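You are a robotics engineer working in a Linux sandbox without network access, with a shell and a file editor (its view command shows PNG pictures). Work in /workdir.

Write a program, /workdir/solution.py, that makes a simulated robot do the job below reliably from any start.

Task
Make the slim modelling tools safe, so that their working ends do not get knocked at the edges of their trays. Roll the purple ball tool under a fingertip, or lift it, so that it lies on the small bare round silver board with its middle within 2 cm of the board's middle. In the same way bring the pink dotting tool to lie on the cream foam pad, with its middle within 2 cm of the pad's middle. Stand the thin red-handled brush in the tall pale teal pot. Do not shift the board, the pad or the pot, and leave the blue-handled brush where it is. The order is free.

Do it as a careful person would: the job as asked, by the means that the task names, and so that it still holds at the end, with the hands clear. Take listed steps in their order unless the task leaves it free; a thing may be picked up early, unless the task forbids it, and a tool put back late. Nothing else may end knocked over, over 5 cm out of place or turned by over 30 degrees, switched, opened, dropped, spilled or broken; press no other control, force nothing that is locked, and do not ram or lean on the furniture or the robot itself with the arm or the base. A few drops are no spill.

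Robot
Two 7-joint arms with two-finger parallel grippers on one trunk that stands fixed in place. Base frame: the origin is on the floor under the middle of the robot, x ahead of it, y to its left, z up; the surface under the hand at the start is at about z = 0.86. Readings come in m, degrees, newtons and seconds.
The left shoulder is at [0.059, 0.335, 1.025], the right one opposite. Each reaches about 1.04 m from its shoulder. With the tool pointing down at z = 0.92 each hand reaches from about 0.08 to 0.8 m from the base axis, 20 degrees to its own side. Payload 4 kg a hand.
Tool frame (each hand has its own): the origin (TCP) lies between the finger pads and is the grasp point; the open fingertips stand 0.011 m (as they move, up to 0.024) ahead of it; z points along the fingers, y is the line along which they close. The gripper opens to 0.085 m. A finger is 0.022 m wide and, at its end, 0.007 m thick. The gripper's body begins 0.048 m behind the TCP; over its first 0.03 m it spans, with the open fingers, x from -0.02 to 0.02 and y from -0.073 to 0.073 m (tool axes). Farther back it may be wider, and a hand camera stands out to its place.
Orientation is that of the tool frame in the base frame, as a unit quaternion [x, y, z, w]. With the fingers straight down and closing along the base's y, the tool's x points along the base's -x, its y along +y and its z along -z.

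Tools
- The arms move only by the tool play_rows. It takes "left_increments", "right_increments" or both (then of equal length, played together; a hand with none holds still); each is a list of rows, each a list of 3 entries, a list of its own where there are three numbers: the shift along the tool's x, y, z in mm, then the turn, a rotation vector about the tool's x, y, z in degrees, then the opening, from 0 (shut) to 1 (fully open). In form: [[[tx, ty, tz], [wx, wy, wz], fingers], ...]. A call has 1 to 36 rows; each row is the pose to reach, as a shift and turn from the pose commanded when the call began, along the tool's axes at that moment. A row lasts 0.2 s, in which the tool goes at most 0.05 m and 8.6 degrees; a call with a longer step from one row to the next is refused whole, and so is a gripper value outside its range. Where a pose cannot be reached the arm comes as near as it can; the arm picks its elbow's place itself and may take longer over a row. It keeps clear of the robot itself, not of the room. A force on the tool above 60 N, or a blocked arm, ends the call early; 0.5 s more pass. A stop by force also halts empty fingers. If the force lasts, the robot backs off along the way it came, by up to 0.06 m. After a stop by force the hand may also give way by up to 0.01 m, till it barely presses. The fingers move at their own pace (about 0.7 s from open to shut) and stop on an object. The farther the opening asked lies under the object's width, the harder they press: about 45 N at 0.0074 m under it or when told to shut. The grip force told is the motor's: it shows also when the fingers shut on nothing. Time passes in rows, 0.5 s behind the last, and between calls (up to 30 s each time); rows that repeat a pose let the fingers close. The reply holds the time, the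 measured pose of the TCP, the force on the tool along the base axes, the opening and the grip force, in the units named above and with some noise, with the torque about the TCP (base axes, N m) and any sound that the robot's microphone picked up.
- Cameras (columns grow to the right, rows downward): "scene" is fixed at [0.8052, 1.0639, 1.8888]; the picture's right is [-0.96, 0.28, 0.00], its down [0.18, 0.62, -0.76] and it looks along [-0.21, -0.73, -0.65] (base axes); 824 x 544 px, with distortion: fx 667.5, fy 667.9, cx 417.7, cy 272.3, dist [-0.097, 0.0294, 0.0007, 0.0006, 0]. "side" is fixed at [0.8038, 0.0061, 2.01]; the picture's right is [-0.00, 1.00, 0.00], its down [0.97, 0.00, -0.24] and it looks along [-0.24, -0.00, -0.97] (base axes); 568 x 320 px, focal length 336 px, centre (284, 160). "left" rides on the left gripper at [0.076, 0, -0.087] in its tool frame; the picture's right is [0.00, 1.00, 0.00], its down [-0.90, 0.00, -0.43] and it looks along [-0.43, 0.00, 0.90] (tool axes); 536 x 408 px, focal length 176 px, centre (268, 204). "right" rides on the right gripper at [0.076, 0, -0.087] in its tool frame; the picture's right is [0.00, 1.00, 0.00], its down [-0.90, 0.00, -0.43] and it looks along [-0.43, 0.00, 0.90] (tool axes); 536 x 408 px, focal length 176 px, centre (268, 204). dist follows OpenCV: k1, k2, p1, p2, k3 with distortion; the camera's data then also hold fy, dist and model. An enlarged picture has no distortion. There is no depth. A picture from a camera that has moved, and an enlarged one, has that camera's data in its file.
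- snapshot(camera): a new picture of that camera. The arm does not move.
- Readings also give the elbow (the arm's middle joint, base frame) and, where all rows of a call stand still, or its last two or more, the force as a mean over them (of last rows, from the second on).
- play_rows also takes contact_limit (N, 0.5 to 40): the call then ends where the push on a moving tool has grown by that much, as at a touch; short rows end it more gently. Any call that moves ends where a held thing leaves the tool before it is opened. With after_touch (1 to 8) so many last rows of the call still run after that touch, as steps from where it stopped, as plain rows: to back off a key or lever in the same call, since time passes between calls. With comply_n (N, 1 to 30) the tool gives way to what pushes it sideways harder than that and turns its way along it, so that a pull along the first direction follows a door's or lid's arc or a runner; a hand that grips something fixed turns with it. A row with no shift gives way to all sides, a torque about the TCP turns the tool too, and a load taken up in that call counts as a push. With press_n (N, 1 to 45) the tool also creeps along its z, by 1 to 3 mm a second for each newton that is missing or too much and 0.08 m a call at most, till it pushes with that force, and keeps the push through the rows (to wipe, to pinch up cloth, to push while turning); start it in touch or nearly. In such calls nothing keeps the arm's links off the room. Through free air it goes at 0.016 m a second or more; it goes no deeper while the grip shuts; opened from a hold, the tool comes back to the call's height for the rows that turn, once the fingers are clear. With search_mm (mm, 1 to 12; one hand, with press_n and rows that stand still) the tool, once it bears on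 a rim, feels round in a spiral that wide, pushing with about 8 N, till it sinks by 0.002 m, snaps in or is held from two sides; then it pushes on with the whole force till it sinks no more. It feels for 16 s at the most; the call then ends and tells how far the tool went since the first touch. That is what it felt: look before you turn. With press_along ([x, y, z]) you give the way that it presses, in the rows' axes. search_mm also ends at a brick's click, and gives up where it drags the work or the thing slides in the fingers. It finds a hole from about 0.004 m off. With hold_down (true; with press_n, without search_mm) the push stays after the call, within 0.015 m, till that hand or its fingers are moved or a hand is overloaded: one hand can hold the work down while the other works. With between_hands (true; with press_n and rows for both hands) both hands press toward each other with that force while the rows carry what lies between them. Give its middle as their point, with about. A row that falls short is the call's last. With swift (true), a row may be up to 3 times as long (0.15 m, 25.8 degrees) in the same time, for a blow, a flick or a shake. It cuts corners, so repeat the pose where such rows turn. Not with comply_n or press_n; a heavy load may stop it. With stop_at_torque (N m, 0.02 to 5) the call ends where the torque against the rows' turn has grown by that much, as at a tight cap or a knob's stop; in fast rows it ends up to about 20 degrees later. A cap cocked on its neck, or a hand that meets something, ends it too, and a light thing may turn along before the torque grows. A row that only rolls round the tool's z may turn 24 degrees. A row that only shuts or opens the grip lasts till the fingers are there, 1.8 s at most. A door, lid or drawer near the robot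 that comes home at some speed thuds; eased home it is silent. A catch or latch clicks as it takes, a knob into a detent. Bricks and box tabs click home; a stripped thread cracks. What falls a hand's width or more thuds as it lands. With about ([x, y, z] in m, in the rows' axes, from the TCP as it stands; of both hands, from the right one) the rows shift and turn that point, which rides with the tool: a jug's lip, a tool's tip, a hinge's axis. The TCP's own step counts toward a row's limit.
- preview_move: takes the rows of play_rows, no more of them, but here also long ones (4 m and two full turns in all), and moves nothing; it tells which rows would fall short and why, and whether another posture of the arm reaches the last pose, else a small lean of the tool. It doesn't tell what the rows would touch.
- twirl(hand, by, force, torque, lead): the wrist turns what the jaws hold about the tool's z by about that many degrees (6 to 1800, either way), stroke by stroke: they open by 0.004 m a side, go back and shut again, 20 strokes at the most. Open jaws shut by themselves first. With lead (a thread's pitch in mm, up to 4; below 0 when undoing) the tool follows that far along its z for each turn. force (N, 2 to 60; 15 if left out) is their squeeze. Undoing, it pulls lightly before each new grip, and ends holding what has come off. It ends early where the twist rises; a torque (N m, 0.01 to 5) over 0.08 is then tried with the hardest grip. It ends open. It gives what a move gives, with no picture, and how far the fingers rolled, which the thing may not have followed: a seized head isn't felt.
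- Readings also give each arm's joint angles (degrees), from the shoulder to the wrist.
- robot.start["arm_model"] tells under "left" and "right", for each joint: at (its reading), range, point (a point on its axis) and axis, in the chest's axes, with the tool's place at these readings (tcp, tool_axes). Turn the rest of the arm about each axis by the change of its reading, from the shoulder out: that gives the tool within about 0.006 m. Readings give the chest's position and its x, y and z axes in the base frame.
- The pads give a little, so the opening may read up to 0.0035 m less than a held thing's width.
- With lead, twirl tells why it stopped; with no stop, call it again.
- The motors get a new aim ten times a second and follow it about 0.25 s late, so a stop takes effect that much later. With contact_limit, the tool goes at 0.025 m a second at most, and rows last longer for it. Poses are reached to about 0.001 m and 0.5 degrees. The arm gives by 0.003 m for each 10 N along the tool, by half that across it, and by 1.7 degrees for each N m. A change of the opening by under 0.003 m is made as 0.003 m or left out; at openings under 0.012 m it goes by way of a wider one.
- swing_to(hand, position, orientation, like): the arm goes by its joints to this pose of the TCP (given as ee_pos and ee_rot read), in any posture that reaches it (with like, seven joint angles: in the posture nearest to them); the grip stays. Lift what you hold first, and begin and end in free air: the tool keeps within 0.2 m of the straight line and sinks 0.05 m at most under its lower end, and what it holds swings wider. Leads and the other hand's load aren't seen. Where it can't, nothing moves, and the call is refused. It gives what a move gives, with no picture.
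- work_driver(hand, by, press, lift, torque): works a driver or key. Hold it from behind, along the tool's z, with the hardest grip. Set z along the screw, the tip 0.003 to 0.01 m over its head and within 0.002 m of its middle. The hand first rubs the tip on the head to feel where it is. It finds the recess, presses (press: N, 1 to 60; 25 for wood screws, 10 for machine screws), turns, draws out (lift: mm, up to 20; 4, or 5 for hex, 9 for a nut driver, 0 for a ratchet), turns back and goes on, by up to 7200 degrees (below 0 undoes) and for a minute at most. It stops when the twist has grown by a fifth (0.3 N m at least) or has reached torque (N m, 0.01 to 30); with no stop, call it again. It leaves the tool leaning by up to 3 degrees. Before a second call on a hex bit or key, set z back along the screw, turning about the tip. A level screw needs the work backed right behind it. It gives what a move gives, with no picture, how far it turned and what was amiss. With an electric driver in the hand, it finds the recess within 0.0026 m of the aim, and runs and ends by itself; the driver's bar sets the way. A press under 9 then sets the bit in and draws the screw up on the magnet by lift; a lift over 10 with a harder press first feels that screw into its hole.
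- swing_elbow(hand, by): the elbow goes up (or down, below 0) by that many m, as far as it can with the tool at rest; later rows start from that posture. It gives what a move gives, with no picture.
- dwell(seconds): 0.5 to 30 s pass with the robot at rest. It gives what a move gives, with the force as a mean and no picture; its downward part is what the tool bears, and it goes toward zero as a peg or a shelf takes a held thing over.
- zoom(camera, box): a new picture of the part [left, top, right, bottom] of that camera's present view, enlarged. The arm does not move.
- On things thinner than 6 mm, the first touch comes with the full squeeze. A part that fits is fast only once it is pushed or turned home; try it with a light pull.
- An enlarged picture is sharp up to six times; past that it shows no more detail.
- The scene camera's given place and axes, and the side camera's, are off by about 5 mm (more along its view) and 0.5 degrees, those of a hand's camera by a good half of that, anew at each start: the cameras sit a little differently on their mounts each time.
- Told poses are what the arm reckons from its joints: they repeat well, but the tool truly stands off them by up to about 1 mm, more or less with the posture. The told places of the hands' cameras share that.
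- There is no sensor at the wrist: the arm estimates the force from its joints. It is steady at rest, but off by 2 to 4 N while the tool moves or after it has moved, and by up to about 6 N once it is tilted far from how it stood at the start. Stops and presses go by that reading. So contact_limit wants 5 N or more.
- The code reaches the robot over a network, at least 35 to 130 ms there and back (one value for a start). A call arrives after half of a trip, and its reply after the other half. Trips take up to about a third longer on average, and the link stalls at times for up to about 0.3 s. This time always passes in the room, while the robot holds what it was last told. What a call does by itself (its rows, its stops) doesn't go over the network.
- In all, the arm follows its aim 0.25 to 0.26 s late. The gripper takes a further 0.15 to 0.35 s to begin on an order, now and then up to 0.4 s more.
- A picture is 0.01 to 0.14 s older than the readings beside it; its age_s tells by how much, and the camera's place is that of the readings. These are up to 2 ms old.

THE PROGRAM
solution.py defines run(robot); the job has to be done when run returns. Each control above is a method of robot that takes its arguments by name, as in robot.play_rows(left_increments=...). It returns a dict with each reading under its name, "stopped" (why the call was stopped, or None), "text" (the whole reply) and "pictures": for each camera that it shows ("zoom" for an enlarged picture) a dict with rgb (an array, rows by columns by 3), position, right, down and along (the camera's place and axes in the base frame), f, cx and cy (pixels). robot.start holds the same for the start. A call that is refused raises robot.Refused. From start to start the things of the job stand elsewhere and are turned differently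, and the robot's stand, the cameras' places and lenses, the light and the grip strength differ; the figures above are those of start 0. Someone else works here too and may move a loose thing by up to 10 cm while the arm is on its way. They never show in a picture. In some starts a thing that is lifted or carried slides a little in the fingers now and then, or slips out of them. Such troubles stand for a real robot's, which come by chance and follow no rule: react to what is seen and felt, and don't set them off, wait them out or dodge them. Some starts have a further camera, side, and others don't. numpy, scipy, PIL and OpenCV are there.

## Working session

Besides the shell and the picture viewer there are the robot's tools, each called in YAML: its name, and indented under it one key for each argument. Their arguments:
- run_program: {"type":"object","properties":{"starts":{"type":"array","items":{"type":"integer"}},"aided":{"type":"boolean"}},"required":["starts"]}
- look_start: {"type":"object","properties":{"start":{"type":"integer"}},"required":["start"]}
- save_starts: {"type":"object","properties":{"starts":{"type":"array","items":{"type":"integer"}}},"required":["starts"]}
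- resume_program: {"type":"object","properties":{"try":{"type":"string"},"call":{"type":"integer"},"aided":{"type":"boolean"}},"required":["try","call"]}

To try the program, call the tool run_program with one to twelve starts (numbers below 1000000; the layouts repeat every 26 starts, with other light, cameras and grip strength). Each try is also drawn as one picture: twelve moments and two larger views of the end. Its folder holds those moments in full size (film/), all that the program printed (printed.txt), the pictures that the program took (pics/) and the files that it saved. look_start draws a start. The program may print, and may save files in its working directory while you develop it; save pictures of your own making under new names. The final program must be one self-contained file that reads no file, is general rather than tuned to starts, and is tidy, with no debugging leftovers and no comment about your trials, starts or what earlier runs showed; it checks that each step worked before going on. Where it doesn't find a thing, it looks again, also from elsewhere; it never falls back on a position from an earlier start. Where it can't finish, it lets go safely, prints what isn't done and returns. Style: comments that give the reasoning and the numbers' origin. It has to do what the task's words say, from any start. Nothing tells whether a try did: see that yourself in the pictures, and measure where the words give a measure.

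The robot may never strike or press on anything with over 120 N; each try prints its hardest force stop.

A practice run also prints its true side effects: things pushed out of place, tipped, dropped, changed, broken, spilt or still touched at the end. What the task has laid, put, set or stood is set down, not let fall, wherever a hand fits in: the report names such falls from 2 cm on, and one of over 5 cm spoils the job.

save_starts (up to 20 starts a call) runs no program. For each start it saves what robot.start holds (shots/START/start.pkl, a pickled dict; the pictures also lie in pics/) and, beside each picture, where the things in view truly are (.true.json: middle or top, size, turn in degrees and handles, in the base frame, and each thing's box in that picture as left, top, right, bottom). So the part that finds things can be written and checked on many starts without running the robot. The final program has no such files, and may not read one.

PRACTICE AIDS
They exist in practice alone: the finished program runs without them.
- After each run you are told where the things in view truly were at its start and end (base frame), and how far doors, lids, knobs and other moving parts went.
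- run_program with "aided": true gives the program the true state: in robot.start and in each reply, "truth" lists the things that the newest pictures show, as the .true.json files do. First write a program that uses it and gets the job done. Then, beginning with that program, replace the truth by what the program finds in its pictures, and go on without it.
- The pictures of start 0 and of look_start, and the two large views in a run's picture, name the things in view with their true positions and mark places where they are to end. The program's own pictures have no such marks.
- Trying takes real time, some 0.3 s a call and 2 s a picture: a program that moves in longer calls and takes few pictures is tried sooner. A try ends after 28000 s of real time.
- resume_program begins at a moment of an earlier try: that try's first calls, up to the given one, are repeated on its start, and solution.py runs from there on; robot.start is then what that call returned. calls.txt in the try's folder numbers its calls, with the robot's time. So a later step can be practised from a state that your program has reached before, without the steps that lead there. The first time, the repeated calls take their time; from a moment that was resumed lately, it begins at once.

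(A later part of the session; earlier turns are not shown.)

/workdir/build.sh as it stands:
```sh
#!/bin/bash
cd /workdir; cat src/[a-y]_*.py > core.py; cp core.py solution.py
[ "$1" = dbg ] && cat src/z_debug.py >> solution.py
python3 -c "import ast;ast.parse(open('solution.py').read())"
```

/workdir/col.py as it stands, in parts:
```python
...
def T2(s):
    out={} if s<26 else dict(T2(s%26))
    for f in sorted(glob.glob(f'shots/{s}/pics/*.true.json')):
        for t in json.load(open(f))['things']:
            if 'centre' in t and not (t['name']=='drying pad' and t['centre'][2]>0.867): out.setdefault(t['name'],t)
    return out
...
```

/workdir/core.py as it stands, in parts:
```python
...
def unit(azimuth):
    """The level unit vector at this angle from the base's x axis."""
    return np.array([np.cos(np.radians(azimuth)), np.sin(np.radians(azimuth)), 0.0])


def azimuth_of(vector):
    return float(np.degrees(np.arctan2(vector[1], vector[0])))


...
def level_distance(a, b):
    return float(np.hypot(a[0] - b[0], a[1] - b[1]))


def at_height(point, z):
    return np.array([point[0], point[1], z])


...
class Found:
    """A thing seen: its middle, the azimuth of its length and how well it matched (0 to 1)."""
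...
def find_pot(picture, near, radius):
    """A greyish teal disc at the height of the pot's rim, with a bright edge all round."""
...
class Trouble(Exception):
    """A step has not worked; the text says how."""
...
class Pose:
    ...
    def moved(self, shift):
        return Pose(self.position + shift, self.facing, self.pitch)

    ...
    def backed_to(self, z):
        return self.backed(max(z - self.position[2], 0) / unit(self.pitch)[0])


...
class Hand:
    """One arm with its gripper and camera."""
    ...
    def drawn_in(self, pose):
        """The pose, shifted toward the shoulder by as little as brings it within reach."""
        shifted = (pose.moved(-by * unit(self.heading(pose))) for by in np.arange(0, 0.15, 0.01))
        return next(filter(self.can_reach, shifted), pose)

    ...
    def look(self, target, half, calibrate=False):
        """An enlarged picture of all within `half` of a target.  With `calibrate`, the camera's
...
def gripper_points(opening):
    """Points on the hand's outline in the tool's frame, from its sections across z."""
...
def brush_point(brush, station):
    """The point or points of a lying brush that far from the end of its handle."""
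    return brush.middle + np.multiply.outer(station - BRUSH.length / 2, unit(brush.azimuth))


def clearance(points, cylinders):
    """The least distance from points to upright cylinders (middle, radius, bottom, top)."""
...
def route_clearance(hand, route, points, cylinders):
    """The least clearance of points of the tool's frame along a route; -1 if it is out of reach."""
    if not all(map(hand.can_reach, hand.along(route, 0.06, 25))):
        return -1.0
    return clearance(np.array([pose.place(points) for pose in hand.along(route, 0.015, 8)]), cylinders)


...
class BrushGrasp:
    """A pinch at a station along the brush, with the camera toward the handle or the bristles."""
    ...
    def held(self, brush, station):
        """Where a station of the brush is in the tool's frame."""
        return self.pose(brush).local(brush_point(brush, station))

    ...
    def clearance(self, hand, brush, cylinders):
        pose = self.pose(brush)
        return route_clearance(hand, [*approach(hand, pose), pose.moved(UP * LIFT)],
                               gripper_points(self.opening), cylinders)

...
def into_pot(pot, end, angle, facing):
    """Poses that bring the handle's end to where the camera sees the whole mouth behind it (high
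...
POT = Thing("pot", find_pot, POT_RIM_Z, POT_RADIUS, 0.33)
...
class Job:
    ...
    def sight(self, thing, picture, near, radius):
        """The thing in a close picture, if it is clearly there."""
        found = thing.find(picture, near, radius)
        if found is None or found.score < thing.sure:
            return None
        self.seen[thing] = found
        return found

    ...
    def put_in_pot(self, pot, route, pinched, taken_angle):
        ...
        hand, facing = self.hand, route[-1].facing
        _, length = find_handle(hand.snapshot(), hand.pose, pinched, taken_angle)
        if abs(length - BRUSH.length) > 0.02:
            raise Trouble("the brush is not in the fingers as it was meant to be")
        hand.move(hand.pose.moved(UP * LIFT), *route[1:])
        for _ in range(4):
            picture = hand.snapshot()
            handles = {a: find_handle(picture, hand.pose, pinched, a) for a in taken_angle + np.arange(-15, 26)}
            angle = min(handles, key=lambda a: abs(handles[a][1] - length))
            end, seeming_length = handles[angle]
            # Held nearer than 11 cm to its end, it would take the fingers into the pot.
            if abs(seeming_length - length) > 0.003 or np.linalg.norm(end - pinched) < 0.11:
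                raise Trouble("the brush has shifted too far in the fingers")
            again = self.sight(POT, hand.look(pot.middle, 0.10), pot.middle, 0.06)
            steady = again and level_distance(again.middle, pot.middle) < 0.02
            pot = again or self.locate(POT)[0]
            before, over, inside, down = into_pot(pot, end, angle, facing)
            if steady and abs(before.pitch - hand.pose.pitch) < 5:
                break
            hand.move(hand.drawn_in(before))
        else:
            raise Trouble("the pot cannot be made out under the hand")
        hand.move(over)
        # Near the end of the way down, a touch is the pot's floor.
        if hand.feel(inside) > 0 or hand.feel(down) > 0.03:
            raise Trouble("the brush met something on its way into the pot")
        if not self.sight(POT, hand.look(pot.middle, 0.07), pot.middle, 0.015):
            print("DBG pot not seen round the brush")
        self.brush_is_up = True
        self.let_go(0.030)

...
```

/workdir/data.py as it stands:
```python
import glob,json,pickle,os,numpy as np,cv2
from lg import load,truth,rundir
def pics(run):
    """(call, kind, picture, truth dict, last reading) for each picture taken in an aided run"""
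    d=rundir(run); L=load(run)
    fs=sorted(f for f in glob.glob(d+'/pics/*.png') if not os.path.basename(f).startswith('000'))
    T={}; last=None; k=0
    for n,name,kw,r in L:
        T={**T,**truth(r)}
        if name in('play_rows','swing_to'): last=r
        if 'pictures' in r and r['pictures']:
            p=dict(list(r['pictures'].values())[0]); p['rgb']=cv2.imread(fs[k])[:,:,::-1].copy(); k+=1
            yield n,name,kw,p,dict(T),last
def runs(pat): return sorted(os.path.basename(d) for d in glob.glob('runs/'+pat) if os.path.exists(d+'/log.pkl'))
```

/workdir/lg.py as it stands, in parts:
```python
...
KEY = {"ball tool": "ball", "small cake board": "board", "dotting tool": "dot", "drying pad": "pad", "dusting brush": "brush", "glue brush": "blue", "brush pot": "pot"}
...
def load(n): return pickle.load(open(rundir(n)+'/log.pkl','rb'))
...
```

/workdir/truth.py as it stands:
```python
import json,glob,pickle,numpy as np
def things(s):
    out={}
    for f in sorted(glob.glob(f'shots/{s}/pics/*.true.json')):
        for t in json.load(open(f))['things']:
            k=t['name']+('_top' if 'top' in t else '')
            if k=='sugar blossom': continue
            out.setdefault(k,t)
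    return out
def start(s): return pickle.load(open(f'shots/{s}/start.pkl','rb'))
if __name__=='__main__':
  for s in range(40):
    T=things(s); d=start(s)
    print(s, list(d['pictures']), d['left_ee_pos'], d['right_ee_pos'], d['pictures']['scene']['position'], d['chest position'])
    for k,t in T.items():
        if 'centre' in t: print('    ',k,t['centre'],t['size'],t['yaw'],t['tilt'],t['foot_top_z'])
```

run_program:
  starts: [30,37,40,44,50,27,28,29,31,32,33,34]
  aided: true

```text
start 30: the program ran to its end; ended at 213 s after 120 calls; force stops 0; side effects: none; picture: runs/012_start30/film.png
truly, at the start (base frame, m): ball tool middle [0.512, 0.347, 0.877], turned -103.0 degrees; small cake board middle [0.473, 0.355, 0.866], turned -103.0 degrees; dotting tool middle [0.454, 0.053, 0.877], turned -90.0 degrees; cream drying pad top [0.45, 0.08, 0.872], turned -90.0 degrees; dusting brush middle [0.631, -0.245, 0.865], turned -1.0 degrees; brush pot top [0.316, -0.135, 0.868], turned 63.0 degrees; brush pot middle [0.316, -0.135, 0.908], turned 63.0 degrees; drying pad middle [0.45, 0.08, 0.866], turned -90.0 degrees; sugar bird middle [0.707, 0.343, 0.877], turned -82.0 degrees; drying pad middle [0.685, 0.395, 0.869], turned -94.0 degrees; sugar disc middle [0.71, 0.397, 0.876], turned -90.0 degrees; sugar heart middle [0.712, 0.45, 0.876], turned -102.0 degrees; sugar roof panel middle [0.72, 0.08, 0.865], turned -90.0 degrees; gum paste sheet middle [0.64, 0.61, 0.872]; sugar birdhouse middle [0.83, 0.2, 0.908], turned -88.0 degrees; cutting mat middle [0.818, 0.2, 0.861], turned -90.0 degrees
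truly, at the end (base frame, m): ball tool middle [0.471, 0.359, 0.877], turned -103.0 degrees; small cake board middle [0.473, 0.355, 0.866], turned -103.0 degrees; dotting tool middle [0.447, 0.079, 0.877], turned -90.0 degrees; cream drying pad top [0.45, 0.08, 0.872], turned -90.0 degrees; dusting brush middle [0.303, -0.106, 0.962], turned 113.0 degrees; brush pot top [0.316, -0.135, 0.868], turned 63.0 degrees; display cake middle [0.705, -0.385, 0.992], turned -90.0 degrees; display board middle [0.705, -0.385, 0.937], turned -90.0 degrees; sponge middle [0.61, -0.59, 0.876]; turntable plate middle [0.705, -0.385, 0.925], turned to -0.0 degrees (shut 0.0, open 360.0); drying pad middle [0.685, 0.395, 0.869], turned -94.0 degrees; gum paste sheet middle [0.64, 0.61, 0.872]; sugar heart middle [0.712, 0.45, 0.876], turned -102.0 degrees; sugar disc middle [0.71, 0.397, 0.876], turned -90.0 degrees; cake turntable middle [0.705, -0.385, 0.888], turned -90.0 degrees; sugar bird middle [0.707, 0.343, 0.877], turned -82.0 degrees
truly, parts that move: turntable plate turns from 0 (shut) to 360 (open) degrees: -0 at the start, -0 to -0 on the way, -0 at the end

start 37: the program ran to its end; ended at 206 s after 119 calls; force stops 0; side effects: none; picture: runs/012_start37/film.png
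truly, at the start (base frame, m): ball tool middle [0.506, 0.392, 0.877], turned -4.0 degrees; small cake board middle [0.504, 0.352, 0.866], turned -4.0 degrees; dotting tool middle [0.478, 0.013, 0.877], turned -90.0 degrees; cream drying pad top [0.5, -0.02, 0.872], turned -90.0 degrees; dusting brush middle [0.689, -0.34, 0.865], turned 2.0 degrees; brush pot top [0.559, -0.42, 0.868], turned -154.0 degrees; drying pad middle [0.5, -0.02, 0.866], turned -90.0 degrees; sugar blossom middle [0.695, 0.235, 0.877], turned -90.0 degrees; sugar blossom middle [0.698, 0.268, 0.877], turned -67.0 degrees; brush pot middle [0.559, -0.42, 0.908], turned -154.0 degrees; sugar blossom middle [0.696, 0.301, 0.877], turned -44.0 degrees; sugar perch middle [0.702, 0.345, 0.88], turned -90.0 degrees; drying pad middle [0.735, 0.295, 0.869], turned -94.0 degrees; sugar bird middle [0.757, 0.243, 0.877], turned -82.0 degrees; sugar disc middle [0.76, 0.297, 0.876], turned -90.0 degrees; sugar heart middle [0.762, 0.35, 0.876], turned -102.0 degrees
truly, at the end (base frame, m): ball tool middle [0.501, 0.351, 0.877], turned -4.0 degrees; small cake board middle [0.504, 0.352, 0.866], turned -4.0 degrees; dotting tool middle [0.502, -0.02, 0.877], turned -90.0 degrees; cream drying pad top [0.5, -0.02, 0.872], turned -90.0 degrees; dusting brush middle [0.576, -0.393, 0.963], turned 59.0 degrees; brush pot top [0.559, -0.42, 0.868], turned -154.0 degrees; brush pot middle [0.559, -0.42, 0.908], turned -154.0 degrees; display cake middle [0.755, -0.485, 0.992], turned -90.0 degrees; gum paste sheet middle [0.69, 0.51, 0.872]; display board middle [0.755, -0.485, 0.937], turned -90.0 degrees; turntable plate middle [0.755, -0.485, 0.925], turned to -0.0 degrees (shut 0.0, open 360.0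); sugar perch middle [0.702, 0.345, 0.88], turned -90.0 degrees; rolling board middle [0.695, 0.565, 0.865], turned -89.0 degrees; sugar blossom middle [0.696, 0.301, 0.877], turned -44.0 degrees; gum paste ball middle [0.7, 0.63, 0.884]; sugar blossom middle [0.698, 0.268, 0.877], turned -67.0 degrees
truly, parts that move: turntable plate turns from 0 (shut) to 360 (open) degrees: -0 at the start, -0 to -0 on the way, -0 at the end

start 40: the program ran to its end; ended at 209 s after 119 calls; force stops 0; side effects: none; picture: runs/012_start40/film.png
truly, at the start (base frame, m): ball tool middle [0.586, 0.32, 0.877], turned -52.0 degrees; small cake board middle [0.555, 0.295, 0.866], turned -52.0 degrees; dotting tool middle [0.565, 0.0, 0.877], turned -90.0 degrees; cream drying pad top [0.55, -0.02, 0.872], turned -90.0 degrees; dusting brush middle [0.756, -0.224, 0.865], turned -1.0 degrees; brush pot top [0.513, -0.295, 0.868], turned -12.0 degrees; brush pot middle [0.513, -0.295, 0.908], turned -12.0 degrees; drying pad middle [0.55, -0.02, 0.866], turned -90.0 degrees
truly, at the end (base frame, m): ball tool middle [0.554, 0.296, 0.877], turned -52.0 degrees; small cake board middle [0.555, 0.295, 0.866], turned -52.0 degrees; dotting tool middle [0.553, -0.02, 0.877], turned -90.0 degrees; cream drying pad top [0.55, -0.02, 0.872], turned -90.0 degrees; dusting brush middle [0.523, -0.265, 0.963], turned 73.0 degrees; brush pot top [0.513, -0.295, 0.868], turned -12.0 degrees; brush pot middle [0.513, -0.295, 0.908], turned -12.0 degrees; display cake middle [0.805, -0.485, 0.992], turned -90.0 degrees; gum paste sheet middle [0.74, 0.51, 0.872]; display board middle [0.805, -0.485, 0.937], turned -90.0 degrees; turntable plate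 middle [0.805, -0.485, 0.925], turned to -0.0 degrees (shut 0.0, open 360.0); rolling board middle [0.745, 0.565, 0.865], turned -89.0 degrees
truly, parts that move: turntable plate turns from 0 (shut) to 360 (open) degrees: -0 at the start, -0 to -0 on the way, -0 at the end
  [95] STOP stopped in row 26 (right hand): the force on the tool changed by as much as was asked; the

start 44: the program ran to its end; ended at 208 s after 119 calls; force stops 0; side effects: none; picture: runs/012_start44/film.png
truly, at the start (base frame, m): ball tool middle [0.554, 0.22, 0.877], turned 105.0 degrees; small cake board middle [0.592, 0.231, 0.866], turned 105.0 degrees; dotting tool middle [0.514, -0.143, 0.877], turned -90.0 degrees; cream drying pad top [0.55, -0.12, 0.872], turned -90.0 degrees; dusting brush middle [0.786, -0.337, 0.865], turned 178.0 degrees; brush pot top [0.613, -0.394, 0.868], turned 1.0 degrees; drying pad middle [0.55, -0.12, 0.866], turned -90.0 degrees; brush pot middle [0.613, -0.394, 0.908], turned 1.0 degrees
truly, at the end (base frame, m): ball tool middle [0.59, 0.233, 0.877], turned 104.0 degrees; small cake board middle [0.592, 0.231, 0.866], turned 105.0 degrees; dotting tool middle [0.554, -0.121, 0.877], turned -90.0 degrees; cream drying pad top [0.55, -0.12, 0.872], turned -90.0 degrees; dusting brush middle [0.62, -0.425, 0.962], turned -77.0 degrees; brush pot top [0.613, -0.394, 0.868], turned 1.0 degrees; brush pot middle [0.613, -0.394, 0.908], turned 1.0 degrees; gum paste sheet middle [0.74, 0.41, 0.872]; display cake middle [0.805, -0.585, 0.992], turned -90.0 degrees; rolling board middle [0.745, 0.465, 0.865], turned -88.0 degrees; dried paste offcut middle [0.691, 0.624, 0.862], turned -55.0 degrees; display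 board middle [0.805, -0.585, 0.937], turned -90.0 degrees
truly, parts that move: turntable plate turns from 0 (shut) to 360 (open) degrees: -0 at the start, -0 to -0 on the way, -0 at the end

start 50: the program ran to its end; ended at 215 s after 119 calls; force stops 0; side effects: none; picture: runs/012_start50/film.png
truly, at the start (base frame, m): ball tool middle [0.525, 0.015, 0.877], turned -179.0 degrees; small cake board middle [0.523, 0.055, 0.866], turned -179.0 degrees; dotting tool middle [0.505, -0.12, 0.877], turned -90.0 degrees; cream drying pad top [0.55, -0.12, 0.872], turned -90.0 degrees; dusting brush middle [0.79, -0.345, 0.865], turned 1.0 degrees; brush pot top [0.58, -0.574, 0.868], turned -7.0 degrees; brush pot middle [0.58, -0.574, 0.908], turned -7.0 degrees; drying pad middle [0.55, -0.12, 0.866], turned -90.0 degrees; display cake middle [0.805, -0.585, 0.992], turned -90.0 degrees; display board middle [0.805, -0.585, 0.937], turned -90.0 degrees; turntable plate middle [0.805, -0.585, 0.925], turned to -0.0 degrees (shut 0.0, open 360.0); glue brush middle [0.785, -0.385, 0.865], turned -2.0 degrees; cake turntable middle [0.805, -0.585, 0.888], turned -90.0 degrees
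truly, at the end (base frame, m): ball tool middle [0.526, 0.053, 0.877], turned -179.0 degrees; small cake board middle [0.523, 0.055, 0.866], turned -179.0 degrees; dotting tool middle [0.551, -0.124, 0.877], turned -90.0 degrees; cream drying pad top [0.55, -0.12, 0.872], turned -90.0 degrees; dusting brush middle [0.578, -0.606, 0.963], turned -91.0 degrees; brush pot top [0.58, -0.574, 0.868], turned -7.0 degrees; brush pot middle [0.58, -0.574, 0.908], turned -7.0 degrees; gum paste sheet middle [0.74, 0.41, 0.872]; gum paste ball middle [0.75, 0.53, 0.884]; display cake middle [0.805, -0.585, 0.992], turned -90.0 degrees; rolling board middle [0.745, 0.465, 0.865], turned -89.0 degrees; dried paste offcut middle [0.691, 0.624, 0.862], turned -55.0 degrees; kitchen scale tare button middle [0.674, 0.68, 0.879], slid to -0.0 (shut 0.0, open 0.002); display board middle [0.805, -0.585, 0.937], turned -90.0 degrees
truly, parts that move: turntable plate turns from 0 (shut) to 360 (open) degrees: -0 at the start, -0 to -0 on the way, -0 at the end; kitchen scale tare button slides from 0 (shut) to 2 (open) mm: -0 at the start, -0 to -0 on the way, -0 at the end

start 27: the program ran to its end; ended at 223 s after 119 calls; force stops 0; side effects: none; picture: runs/012_start27/film.png
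truly, at the start (base frame, m): ball tool middle [0.476, 0.209, 0.877], turned -64.0 degrees; small cake board middle [0.44, 0.191, 0.866], turned -64.0 degrees; dotting tool middle [0.403, -0.045, 0.877], turned -90.0 degrees; cream drying pad top [0.45, -0.07, 0.872], turned -90.0 degrees; dusting brush middle [0.696, -0.365, 0.865], turned -180.0 degrees; brush pot top [0.489, -0.441, 0.868], turned -39.0 degrees; drying pad middle [0.45, -0.07, 0.866], turned -90.0 degrees; brush pot middle [0.489, -0.441, 0.908], turned -39.0 degrees; sugar blossom middle [0.645, 0.185, 0.877], turned -90.0 degrees; sugar blossom middle [0.648, 0.218, 0.877], turned -67.0 degrees
truly, at the end (base frame, m): ball tool middle [0.439, 0.195, 0.877], turned -64.0 degrees; small cake board middle [0.44, 0.191, 0.866], turned -64.0 degrees; dotting tool middle [0.451, -0.07, 0.877], turned -90.0 degrees; cream drying pad top [0.45, -0.07, 0.872], turned -90.0 degrees; dusting brush middle [0.495, -0.41, 0.963], turned 76.0 degrees; brush pot top [0.489, -0.441, 0.868], turned -39.0 degrees; brush pot middle [0.489, -0.441, 0.908], turned -39.0 degrees; display cake middle [0.705, -0.535, 0.992], turned -90.0 degrees; gum paste sheet middle [0.64, 0.46, 0.872]; display board middle [0.705, -0.535, 0.937], turned -90.0 degrees; turntable plate middle [0.705, -0.535, 0.925], turned to -0.0 degrees (shut 0.0, open 360.0); rolling board middle [0.645, 0.515, 0.865], turned -89.0 degrees; gum paste ball middle [0.65, 0.58, 0.884]; cake turntable middle [0.705, -0.535, 0.888], turned -90.0 degrees; dried paste offcut middle [0.591, 0.674, 0.862], turned -55.0 degrees; glue brush middle [0.685, -0.335, 0.865], turned -2.0 degrees
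truly, parts that move: kitchen scale tare button slides from 0 (shut) to 2 (open) mm: -0 at the start, -0 to -0 on the way, -0 at the end; turntable plate turns from 0 (shut) to 360 (open) degrees: -0 at the start, -0 to -0 on the way, -0 at the end

start 28: the program ran to its end; ended at 164 s after 93 calls; force stops 0; side effects: none; picture: runs/012_start28/film.png
truly, at the start (base frame, m): ball tool middle [0.6, 0.297, 0.877], turned -27.0 degrees; small cake board middle [0.582, 0.261, 0.866], turned -27.0 degrees; dotting tool middle [0.571, -0.049, 0.877], turned -90.0 degrees; cream drying pad top [0.6, -0.02, 0.872], turned -90.0 degrees; dusting brush middle [0.625, -0.349, 0.865], turned -95.0 degrees; brush pot top [0.527, -0.309, 0.868], turned -27.0 degrees; brush pot middle [0.527, -0.309, 0.908], turned -27.0 degrees; drying pad middle [0.6, -0.02, 0.866], turned -90.0 degrees
truly, at the end (base frame, m): ball tool middle [0.58, 0.263, 0.877], turned -27.0 degrees; small cake board middle [0.582, 0.261, 0.866], turned -27.0 degrees; dotting tool middle [0.598, -0.021, 0.877], turned -90.0 degrees; cream drying pad top [0.6, -0.02, 0.872], turned -90.0 degrees; dusting brush middle [0.537, -0.339, 0.963], turned -71.0 degrees; brush pot top [0.527, -0.309, 0.868], turned -27.0 degrees; brush pot middle [0.527, -0.309, 0.908], turned -27.0 degrees; display cake middle [0.855, -0.485, 0.992], turned -90.0 degrees
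truly, parts that move: plunger button slides from 0 (shut) to 5 (open) mm: -0 at the start, -0 to -0 on the way, -0 at the end; turntable plate turns from 0 (shut) to 360 (open) degrees: -0 at the start, -0 to -0 on the way, -0 at the end

start 29: the program ran to its end; ended at 210 s after 118 calls; force stops 0; side effects: none; picture: runs/012_start29/film.png
truly, at the start (base frame, m): ball tool middle [0.543, 0.152, 0.877], turned 180.0 degrees; small cake board middle [0.542, 0.192, 0.866], turned 180.0 degrees; dotting tool middle [0.502, -0.099, 0.877], turned -90.0 degrees; cream drying pad top [0.5, -0.07, 0.872], turned -90.0 degrees; dusting brush middle [0.74, -0.295, 0.865], turned 1.0 degrees; brush pot top [0.494, -0.439, 0.868], turned -20.0 degrees; drying pad middle [0.5, -0.07, 0.866], turned -90.0 degrees; brush pot middle [0.494, -0.439, 0.908], turned -20.0 degrees
truly, at the end (base frame, m): ball tool middle [0.546, 0.191, 0.877], turned 180.0 degrees; small cake board middle [0.542, 0.192, 0.866], turned 180.0 degrees; dotting tool middle [0.501, -0.071, 0.877], turned -90.0 degrees; cream drying pad top [0.5, -0.07, 0.872], turned -90.0 degrees; dusting brush middle [0.511, -0.412, 0.962], turned 57.0 degrees; brush pot top [0.494, -0.439, 0.868], turned -20.0 degrees; brush pot middle [0.494, -0.439, 0.908], turned -20.0 degrees; display cake middle [0.755, -0.535, 0.992], turned -90.0 degrees; gum paste sheet middle [0.69, 0.46, 0.872]; display board middle [0.755, -0.535, 0.937], turned -90.0 degrees; rolling board middle [0.695, 0.515, 0.865], turned -89.0 degrees; gum paste ball middle [0.7, 0.58, 0.884]; turntable plate middle [0.755, -0.535, 0.925], turned to -0.0 degrees (shut 0.0, open 360.0); dried paste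 offcut middle [0.641, 0.674, 0.862], turned -55.0 degrees; cake turntable middle [0.755, -0.535, 0.888], turned -90.0 degrees; kitchen scale tare button middle [0.624, 0.73, 0.879], slid to -0.0 (shut 0.0, open 0.002)
truly, parts that move: kitchen scale tare button slides from 0 (shut) to 2 (open) mm: -0 at the start, -0 to -0 on the way, -0 at the end; turntable plate turns from 0 (shut) to 360 (open) degrees: -0 at the start, -0 to -0 on the way, -0 at the end

start 31: the program ran to its end; ended at 174 s after 94 calls; force stops 0; side effects: none; picture: runs/012_start31/film.png
truly, at the start (base frame, m): ball tool middle [0.555, 0.235, 0.877], turned 10.0 degrees; small cake board middle [0.563, 0.196, 0.866], turned 10.0 degrees; dotting tool middle [0.506, -0.045, 0.877], turned -90.0 degrees; cream drying pad top [0.55, -0.02, 0.872], turned -90.0 degrees; dusting brush middle [0.763, -0.243, 0.865], turned -177.0 degrees; brush pot top [0.406, -0.282, 0.868], turned 23.0 degrees; brush pot middle [0.406, -0.282, 0.908], turned 23.0 degrees; drying pad middle [0.55, -0.02, 0.866], turned -90.0 degrees
truly, at the end (base frame, m): ball tool middle [0.561, 0.197, 0.877], turned 10.0 degrees; small cake board middle [0.563, 0.196, 0.866], turned 10.0 degrees; dotting tool middle [0.548, -0.025, 0.877], turned -90.0 degrees; cream drying pad top [0.55, -0.02, 0.872], turned -90.0 degrees; dusting brush middle [0.4, -0.251, 0.962], turned 100.0 degrees; brush pot top [0.406, -0.282, 0.868], turned 23.0 degrees; brush pot middle [0.406, -0.282, 0.908], turned 23.0 degrees; display cake middle [0.805, -0.485, 0.992], turned -90.0 degrees; gum paste sheet middle [0.74, 0.51, 0.872]; display board middle [0.805, -0.485, 0.937], turned -90.0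 degrees; turntable plate middle [0.805, -0.485, 0.925], turned to -0.0 degrees (shut 0.0, open 360.0); rolling board middle [0.745, 0.565, 0.865], turned -89.0 degrees
truly, parts that move: turntable plate turns from 0 (shut) to 360 (open) degrees: -0 at the start, -0 to -0 on the way, -0 at the end
  [70] STOP stopped in row 24 (right hand): the force on the tool changed by as much as was asked; the

start 32: the program ran to its end; ended at 218 s after 120 calls; force stops 0; side effects: none; picture: runs/012_start32/film.png
truly, at the start (base frame, m): ball tool middle [0.495, 0.197, 0.877], turned -162.0 degrees; small cake board middle [0.481, 0.235, 0.866], turned -162.0 degrees; dotting tool middle [0.428, 0.015, 0.877], turned -90.0 degrees; cream drying pad top [0.45, 0.03, 0.872], turned -90.0 degrees; dusting brush middle [0.69, -0.195, 0.865], turned 1.0 degrees; brush pot top [0.324, -0.309, 0.868], turned -128.0 degrees; brush pot middle [0.324, -0.309, 0.908], turned -128.0 degrees; drying pad middle [0.45, 0.03, 0.866], turned -90.0 degrees; glue brush middle [0.685, -0.235, 0.865], turned -2.0 degrees; sugar roof panel middle [0.71, -0.06, 0.865], turned -90.0 degrees; display cake middle [0.705, -0.435, 0.992], turned -90.0 degrees; sugar roof panel middle [0.72, 0.03, 0.865], turned -90.0 degrees; display board middle [0.705, -0.435, 0.937], turned -90.0 degrees; turntable plate middle [0.705, -0.435, 0.925], turned to -0.0 degrees (shut 0.0, open 360.0)
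truly, at the end (base frame, m): ball tool middle [0.483, 0.233, 0.877], turned -162.0 degrees; small cake board middle [0.481, 0.235, 0.866], turned -162.0 degrees; dotting tool middle [0.447, 0.032, 0.877], turned -90.0 degrees; cream drying pad top [0.45, 0.03, 0.872], turned -90.0 degrees; dusting brush middle [0.337, -0.338, 0.963], turned -64.0 degrees; brush pot top [0.324, -0.309, 0.868], turned -128.0 degrees; display cake middle [0.705, -0.435, 0.992], turned -90.0 degrees; brush pot middle [0.324, -0.309, 0.908], turned -128.0 degrees; display board middle [0.705, -0.435, 0.937], turned -90.0 degrees; turntable plate middle [0.705, -0.435, 0.925], turned to -0.0 degrees (shut 0.0, open 360.0); sugar blossom middle [0.646, 0.351, 0.877], turned -44.0 degrees; gum paste sheet middle [0.64, 0.56, 0.872]; sugar blossom middle [0.648, 0.318, 0.877], turned -67.0 degrees; sponge middle [0.61, -0.64, 0.876]; sugar blossom middle [0.645, 0.285, 0.877], turned -90.0 degrees; cake turntable middle [0.705, -0.435, 0.888], turned -90.0 degrees
truly, parts that move: turntable plate turns from 0 (shut) to 360 (open) degrees: -0 at the start, -0 to -0 on the way, -0 at the end
  [96] STOP stopped in row 25 (right hand): the force on the tool changed by as much as was asked; the

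start 33: the program ran to its end; ended at 219 s after 119 calls; force stops 0; side effects: none; picture: runs/012_start33/film.png
truly, at the start (base frame, m): ball tool middle [0.448, 0.2, 0.877], turned 39.0 degrees; small cake board middle [0.474, 0.17, 0.866], turned 39.0 degrees; dotting tool middle [0.425, -0.035, 0.877], turned -90.0 degrees; cream drying pad top [0.45, -0.07, 0.872], turned -90.0 degrees; dusting brush middle [0.552, -0.469, 0.865], turned -84.0 degrees; brush pot top [0.408, -0.299, 0.868], turned -20.0 degrees; brush pot middle [0.408, -0.299, 0.908], turned -20.0 degrees; drying pad middle [0.45, -0.07, 0.866], turned -90.0 degrees; glue brush middle [0.685, -0.335, 0.865], turned -2.0 degrees; sugar roof panel middle [0.71, -0.16, 0.865], turned -90.0 degrees; display cake middle [0.705, -0.535, 0.992], turned -90.0 degrees; display board middle [0.705, -0.535, 0.937], turned -90.0 degrees; sugar roof panel middle [0.72, -0.07, 0.865], turned -90.0 degrees; turntable plate middle [0.705, -0.535, 0.925], turned to -0.0 degrees (shut 0.0, open 360.0); cake turntable middle [0.705, -0.535, 0.888], turned -90.0 degrees; sugar blossom middle [0.645, 0.185, 0.877], turned -90.0 degrees
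truly, at the end (base frame, m): ball tool middle [0.474, 0.169, 0.877], turned 39.0 degrees; small cake board middle [0.474, 0.17, 0.866], turned 39.0 degrees; dotting tool middle [0.449, -0.071, 0.877], turned -90.0 degrees; cream drying pad top [0.45, -0.07, 0.872], turned -90.0 degrees; dusting brush middle [0.418, -0.33, 0.962], turned -68.0 degrees; brush pot top [0.408, -0.299, 0.868], turned -20.0 degrees; brush pot middle [0.408, -0.299, 0.908], turned -20.0 degrees; display cake middle [0.705, -0.535, 0.992], turned -90.0 degrees; gum paste sheet middle [0.64, 0.46, 0.872]; display board middle [0.705, -0.535, 0.937], turned -90.0 degrees; turntable plate middle [0.705, -0.535, 0.925], turned to -0.0 degrees (shut 0.0, open 360.0); rolling board middle [0.645, 0.515, 0.865], turned -89.0 degrees; gum paste ball middle [0.65, 0.58, 0.884]; cake turntable middle [0.705, -0.535, 0.888], turned -90.0 degrees; dried paste offcut middle [0.591, 0.674, 0.862], turned -55.0 degrees; sugar blossom middle [0.646, 0.251, 0.877], turned -44.0 degrees
truly, parts that move: turntable plate turns from 0 (shut) to 360 (open) degrees: -0 at the start, -0 to -0 on the way, -0 at the end; kitchen scale tare button slides from 0 (shut) to 2 (open) mm: -0 at the start, -0 to -0 on the way, -0 at the end

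start 34: the program ran to its end; ended at 229 s after 121 calls; force stops 0; side effects: none; picture: runs/012_start34/film.png
truly, at the start (base frame, m): ball tool middle [0.553, 0.175, 0.877], turned 23.0 degrees; small cake board middle [0.569, 0.138, 0.866], turned 23.0 degrees; dotting tool middle [0.523, -0.046, 0.877], turned -90.0 degrees; cream drying pad top [0.55, -0.07, 0.872], turned -90.0 degrees; dusting brush middle [0.79, -0.295, 0.865], turned 1.0 degrees; brush pot top [0.532, -0.396, 0.868], turned -168.0 degrees; drying pad middle [0.55, -0.07, 0.866], turned -90.0 degrees; brush pot middle [0.532, -0.396, 0.908], turned -168.0 degrees; drying pad middle [0.785, 0.245, 0.869], turned -94.0 degrees; sugar bird middle [0.807, 0.193, 0.877], turned -82.0 degrees; sugar disc middle [0.81, 0.247, 0.876], turned -90.0 degrees
truly, at the end (base frame, m): ball tool middle [0.568, 0.138, 0.877], turned 23.0 degrees; small cake board middle [0.569, 0.138, 0.866], turned 23.0 degrees; dotting tool middle [0.551, -0.073, 0.877], turned -90.0 degrees; cream drying pad top [0.55, -0.07, 0.872], turned -90.0 degrees; dusting brush middle [0.546, -0.367, 0.962], turned 63.0 degrees; brush pot top [0.532, -0.396, 0.868], turned -168.0 degrees; brush pot middle [0.532, -0.396, 0.908], turned -168.0 degrees; display cake middle [0.805, -0.535, 0.992], turned -90.0 degrees; gum paste sheet middle [0.74, 0.46, 0.872]; rolling board middle [0.745, 0.515, 0.865], turned -88.0 degrees; gum paste ball middle [0.75, 0.58, 0.884]; display board middle [0.805, -0.535, 0.937], turned -90.0 degrees; turntable plate middle [0.805, -0.535, 0.925], turned to -0.0 degrees (shut 0.0, open 360.0); dried paste offcut middle [0.691, 0.674, 0.862], turned -55.0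 degrees
truly, parts that move: turntable plate turns from 0 (shut) to 360 (open) degrees: -0 at the start, -0 to -0 on the way, -0 at the end
  [97] STOP stopped in row 27 (right hand): the force on the tool changed by as much as was asked; the
```

```bash
cd /workdir && python3 ev.py '012_*' | cut -c1-150; for d in runs/012_*; do echo "$d $(grep -A1 'held end' $d/notes.txt | cut -c5- | tr '\n' ' ')"; grep -h 'take\|preview no' $d/notes.txt | cut -c20-190| head -1; done; python3 lg.py 012_start31 66 74 all | cut -c1-220
```

```text
012_start27 
012_start28 65:brush slid [-2  0 -2] w0.0093->0.0093 z[1.007, 1.214]
012_start29 
012_start30 
012_start31 70:STOP stopped in row 24 (right hand): the force on the tool change
012_start32 96:STOP stopped in row 25 (right hand): the force on the tool change
012_start33 
012_start34 97:STOP stopped in row 27 (right hand): the force on the tool change
012_start37 
012_start40 95:STOP stopped in row 26 (right hand): the force on the tool change
012_start44 94:brush slid [ 0  3 -1] w0.0092->0.0092 z[0.976, 1.184]
012_start50 66:brush slid [6 0 1] w0.0092->0.0092 z[0.914, 0.927]
runs/012_start27 held end [0.1169 0.0015 0.0798] angle 25 len 0.1710 0.1710 sight pot (0.4850,-0.4490,0.955 az0 s0.54) 
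(station=0.187, toward_handle=True, pitch=30) clear 12 route [0.62 -0.37 0.92 f0] [0.62 -0.37 0.94 f0] [0.36 -0.21 0.94 f-30] [0.36 -0.21 0.92 f-30]
runs/012_start28 held end [ 0.1124 -0.0005  0.0751] angle 24 len 0.1670 0.1675 sight pot (0.5250,-0.3110,0.955 az0 s0.46) 
(station=0.135, toward_handle=True, pitch=25) clear 20 route [0.62 -0.37 0.92 f85] [0.62 -0.37 1.11 f85] [0.52 -0.31 1.14 f112]
runs/012_start29 held end [0.1147 0.     0.0761] angle 24 len 0.1680 0.1670 sight pot (0.4910,-0.4400,0.955 az0 s0.48) 
(station=0.13, toward_handle=False, pitch=10) clear 20 route [0.76 -0.30 0.92 f1] [0.76 -0.30 0.94 f1] [0.46 -0.25 0.94 f135] [0.46 -0.25 0.92 f135]
runs/012_start30 held end [ 0.1124 -0.0005  0.0726] angle 23 len 0.1635 0.1635 sight pot (0.3200,-0.1410,0.955 az0 s0.34) 
(station=0.025, toward_handle=False, pitch=0) clear 20 route [0.55 -0.24 0.92 f-0] [0.58 -0.22 0.92 f-0] [0.58 -0.22 0.94 f-0] [0.50 -0.27 0.94 f105] [0.50 -0.27 0.92 f105
runs/012_start31 held end [ 0.1115 -0.0005  0.0697] angle 22 len 0.1610 0.1605 sight pot (0.4050,-0.2840,0.955 az0 s0.52) 
(station=0.135, toward_handle=True, pitch=25) clear 20 route [0.74 -0.25 0.92 f2] [0.74 -0.25 1.11 f2] [0.40 -0.29 1.14 f-82]
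runs/012_start32 held end [0.1115 0.     0.0722] angle 23 len 0.1645 0.1635 sight pot (0.3220,-0.3100,0.955 az0 s0.43) 
(station=0.13, toward_handle=False, pitch=0) clear 20 route [0.71 -0.19 0.92 f1] [0.71 -0.15 0.92 f1] [0.71 -0.15 0.94 f1] [0.48 -0.24 0.94 f-105] [0.48 -0.24 0.92 f-105]
runs/012_start33 held end [0.1124 0.0005 0.0726] angle 23 len 0.1645 0.1635 sight pot (0.4050,-0.2940,0.955 az0 s0.53) 
(station=0.07, toward_handle=False, pitch=30) clear 20 route [0.55 -0.42 0.92 f-84] [0.52 -0.40 0.92 f-84] [0.52 -0.40 0.94 f-84] [0.48 -0.46 0.94 f-105] [0.48 -0.46 0.92 
runs/012_start34 held end [ 0.1078 -0.001   0.0706] angle 23 len 0.1590 0.1585 sight pot (0.5310,-0.3990,0.955 az0 s0.47) 
(station=0.13, toward_handle=False, pitch=20) clear 20 route [0.81 -0.29 0.92 f1] [0.81 -0.21 0.92 f1] [0.81 -0.21 0.94 f1] [0.55 -0.59 0.94 f75] [0.55 -0.59 0.92 f75]
runs/012_start37 held end [0.1175 0.0005 0.0747] angle 23 len 0.1715 0.1710 sight pot (0.5570,-0.4240,0.955 az0 s0.46) 
(station=0.04, toward_handle=False, pitch=0) clear 7 route [0.62 -0.34 0.92 f2] [0.65 -0.31 0.92 f2] [0.65 -0.31 0.94 f2] [0.51 -0.30 0.94 f120] [0.51 -0.30 0.92 f120]
runs/012_start40 held end [ 0.1101 -0.0005  0.0716] angle 23 len 0.1590 0.1590 sight pot (0.5130,-0.2960,0.955 az0 s0.54) 
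(station=0.16, toward_handle=False, pitch=20) clear 20 route [0.80 -0.22 0.92 f-1] [0.80 -0.22 0.94 f-1] [0.58 -0.45 0.94 f75] [0.58 -0.45 0.92 f75]
runs/012_start44 held end [ 0.1188 -0.001   0.078 ] angle 24 len 0.1745 0.1740 sight pot (0.6080,-0.3890,0.955 az0 s0.52) 
(station=0.13, toward_handle=True, pitch=10) clear 20 route [0.78 -0.34 0.92 f-2] [0.78 -0.30 0.92 f-2] [0.78 -0.30 0.94 f-2] [0.53 -0.30 0.94 f30] [0.53 -0.30 0.92 f30]
runs/012_start50 held end [ 0.1078 -0.0005  0.078 ] angle 26 len 0.1640 0.1640 sight pot (0.5820,-0.5660,0.955 az0 s0.65) 
(station=0.13, toward_handle=False, pitch=20) clear 20 route [0.82 -0.34 0.92 f1] [0.84 -0.31 0.92 f1] [0.84 -0.31 0.94 f1] [0.56 -0.39 0.94 f-120] [0.56 -0.39 0.92 f-120]
 66 snaps r
 67 zoom r
 68 play_ r t129.7 p[ 0.3976 -0.2388  1.1014] w0.0093 F[0.3, -2.1, -0.9] | brush ((0.396, -0.228, 1.071), 100.0, 68)
 69 play_ r t132.9 p[ 0.398  -0.2402  1.0696] w0.0093 F[1.0, -0.4, -0.7] feel | brush ((0.397, -0.229, 1.039), 100.0, 67)
 70 play_ r t138.4 p[ 0.4018 -0.2641  1.004 ] w0.0093 F[1.1, 0.1, 0.9] feel STOP stopped in row 24 (right hand): the force on the tool changed by as much as was asked; the commanded pose now lies on the row's line, as fa
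 71 play_ r t139.6 p[ 0.4018 -0.2641  1.0065] w0.0093 F[-0.4, -1.9, 0.5] | brush ((0.401, -0.253, 0.975), 100.0, 67)
 72 zoom r
 73 play_ r t141.5 p[ 0.4018 -0.2641  1.0064] w0.0299 F[-0.5, -1.8, 0.6] | brush ((0.4, -0.251, 0.962), 100.0, 55)
 74 play_ r t142.9 p[ 0.4058 -0.2938  1.0398] w0.0299 F[1.2, -0.5, -0.7]
```

```bash
cd /workdir && cat > ev2.py <<'E'
"""anything whose first true place in a run differs from the layout's, or other things that moved"""
import sys,numpy as np
from lg import *
from data import runs
from col import T2
for run in runs(sys.argv[1]):
    s=int(run.split('start')[1])%26; T0=T2(s); first={}; out=[]; other={}
    for n,name,kw,r in load(run):
        for t in r.get('truth') or []:
            if 'centre' not in t: continue
            k=t['name']
            if k=='drying pad' and t['centre'][2]>.867: continue
            if k in('sugar blossom','sugar roof panel'): continue
            if k not in first:
                first[k]=t
                if k in T0 and np.linalg.norm(np.subtract(t['centre'],T0[k]['centre']))>.004: out.append(f"{n} t{r.get('time_s')} {k} {T0[k]['centre']}->{t['centre']}")
            elif k not in KEY and k not in other and np.linalg.norm(np.subtract(t['centre'],first[k]['centre']))>.003:
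                other[k]=1; out.append(f"{n} other {k} {first[k]['centre']}->{t['centre']}")
    if out: print(run,out)
E
python3 ev2.py '0*' | cut -c1-400
```

```text
012_start50 ['64 other lid [1.086, -0.409, 0.901]->[1.11, -0.348, 0.901]', '64 other gel colour pot [1.086, -0.409, 0.882]->[1.11, -0.348, 0.882]']
```

```bash
cd /workdir && python3 - <<'E'
def sub(f,a,b):
    s=open(f).read(); assert s.count(a)==1,(f,a,s.count(a)); open(f,'w').write(s.replace(a,b))
sub('src/e_job.py','''            angle = min(handles, key=lambda a: abs(handles[a][1] - length))
            end, seeming_length = handles[angle]
            # Held nearer than 11 cm to its end, it would take the fingers into the pot.
            if abs(seeming_length - length) > 0.003 or np.linalg.norm(end - pinched) < 0.11:
''','''            # Against another background the length may seem 6 mm off though nothing has moved.
            angle = min(handles, key=lambda a: abs(handles[a][1] - length) - 0.006 * (a == taken_angle))
            end, seeming_length = handles[angle]
            # Held nearer than 11 cm to its end, it would take the fingers into the pot.
            if abs(seeming_length - length) > 0.007 or np.linalg.norm(end - pinched) < 0.11:
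''')
sub('src/e_job.py','''        if not self.sight(POT, hand.look(pot.middle, 0.07), pot.middle, 0.015):
            print("DBG pot not seen round the brush")
''','''        if not find_pot(hand.look(pot.middle, 0.07), pot.middle, 0.02):
            raise Trouble("the pot is not round the brush")
''')
E
./build.sh dbg; cat > t_rand.py <<'E'
import core as c,numpy as np,sys
from truth import start
from col import T2
class R: pass
r=R(); r.start=start(0); hand=c.Hand(r,'right'); rng=np.random.default_rng(0)
bad=[];N=0
for s in range(26):
    T=T2(s); pad=np.array(T['drying pad']['centre']); m=pad+[.255,-.465,0]
    for i in range(25):
        p=np.array(T['brush pot']['centre'])+rng.uniform(.04,.1)*c.unit(rng.uniform(0,360))
        if p[0]<pad[0]-.165+.037 or c.level_distance(p,m)<.18: continue
        N+=1; pot=c.Found(c.at_height(p,c.POT_RIM_Z),0,1)
        cyl=[(m,.1,.86,.943),(m,.138,*c.PLATE_Z),(m,.08,.86,1.043),(p,.037,.86,.955)]
        g=c.BrushGrasp(.135,True,25); b=c.Found(np.array([.5,-.3,.8645]),0,1); heading=c.azimuth_of(p-hand.shoulder); ok=[]
        for roll in (110,-110,90,-90,130,-130,70,-70):
            way=c.into_pot(pot,g.held(b,0),25,heading+roll); way=[hand.drawn_in(way[0]),*way[1:],way[-1].backed_to(c.TRAVEL_Z)]
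            ok.append(round(1000*c.route_clearance(hand,way,c.gripper_points(.03),cyl)))
        if max(ok)<=12: bad.append((s,np.round(p[:2],2),round(c.level_distance(p,m),3),round(c.level_distance(p,hand.shoulder),2),ok))
print(N,len(bad))
for b in bad[:30]: print(*b)
E
python3 t_rand.py
```

```text
521 0
```

```bash
cd /workdir && cat > t_rand2.py <<'E'
import core as c,numpy as np,sys,time
from truth import start
from col import T2
class R: pass
r=R(); r.start=start(0); hand=c.Hand(r,'right'); rng=np.random.default_rng(1)
res=[]
for s in range(26):
    T=T2(s); pad=np.array(T['drying pad']['centre']); m=pad+[.255,-.465,0]; p=np.array(T['brush pot']['centre']); b=T['dusting brush']
    cyl=[(m,.1,.86,.943),(m,.138,*c.PLATE_Z),(m,.08,.86,1.043),(p,.037,.86,.955)]
    for i in range(10):
        yaw=b['yaw']+rng.uniform(-20,20)
        brush=c.Found(c.at_height(np.array(b['centre'])-.029*c.unit(yaw)+rng.uniform(.04,.1)*c.unit(rng.uniform(0,360)),.8645),yaw,1)
        pts=c.brush_point(brush,c.WHOLE_BRUSH); dm=min(c.level_distance(q,m) for q in pts); dp=min(c.level_distance(q,p) for q in pts)
        if dm<.115 or dp<.045: continue
        best=-1
        for g in sorted(c.FETCHING_GRASPS,key=lambda g:g.awkwardness):
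            best=max(best,g.clearance(hand,brush,cyl))
            if best>.01: break
        res.append(best)
        if best<.002: print(s,np.round(brush.middle[:2],2),round(yaw),'plate',round(dm,3),'pot',round(dp,3),'best',round(best,4))
res=np.array(res); print(len(res),(res<.002).sum(),(res<-.004).sum())
E
time python3 t_rand2.py
```

```text
1 [ 0.69 -0.4 ] -179 plate 0.138 pot 0.073 best -0.0048
1 [ 0.75 -0.41] -176 plate 0.122 pot 0.125 best -0.0084
1 [ 0.74 -0.41] -169 plate 0.118 pot 0.113 best -0.0084
1 [ 0.75 -0.41] -192 plate 0.135 pot 0.14 best -0.0032
11 [ 0.59 -0.36] 3 plate 0.135 pot 0.059 best -0.0016
11 [ 0.73 -0.33] 7 plate 0.16 pot 0.12 best -0.004
15 [ 0.74 -0.26] 7 plate 0.131 pot 0.222 best -0.008
18 [ 0.79 -0.42] 195 plate 0.161 pot 0.078 best -0.005
22 [ 0.7  -0.27] 166 plate 0.128 pot 0.214 best -0.0055
228 9 7
real	0m20.470s
user	0m20.560s
sys	0m0.092s
```

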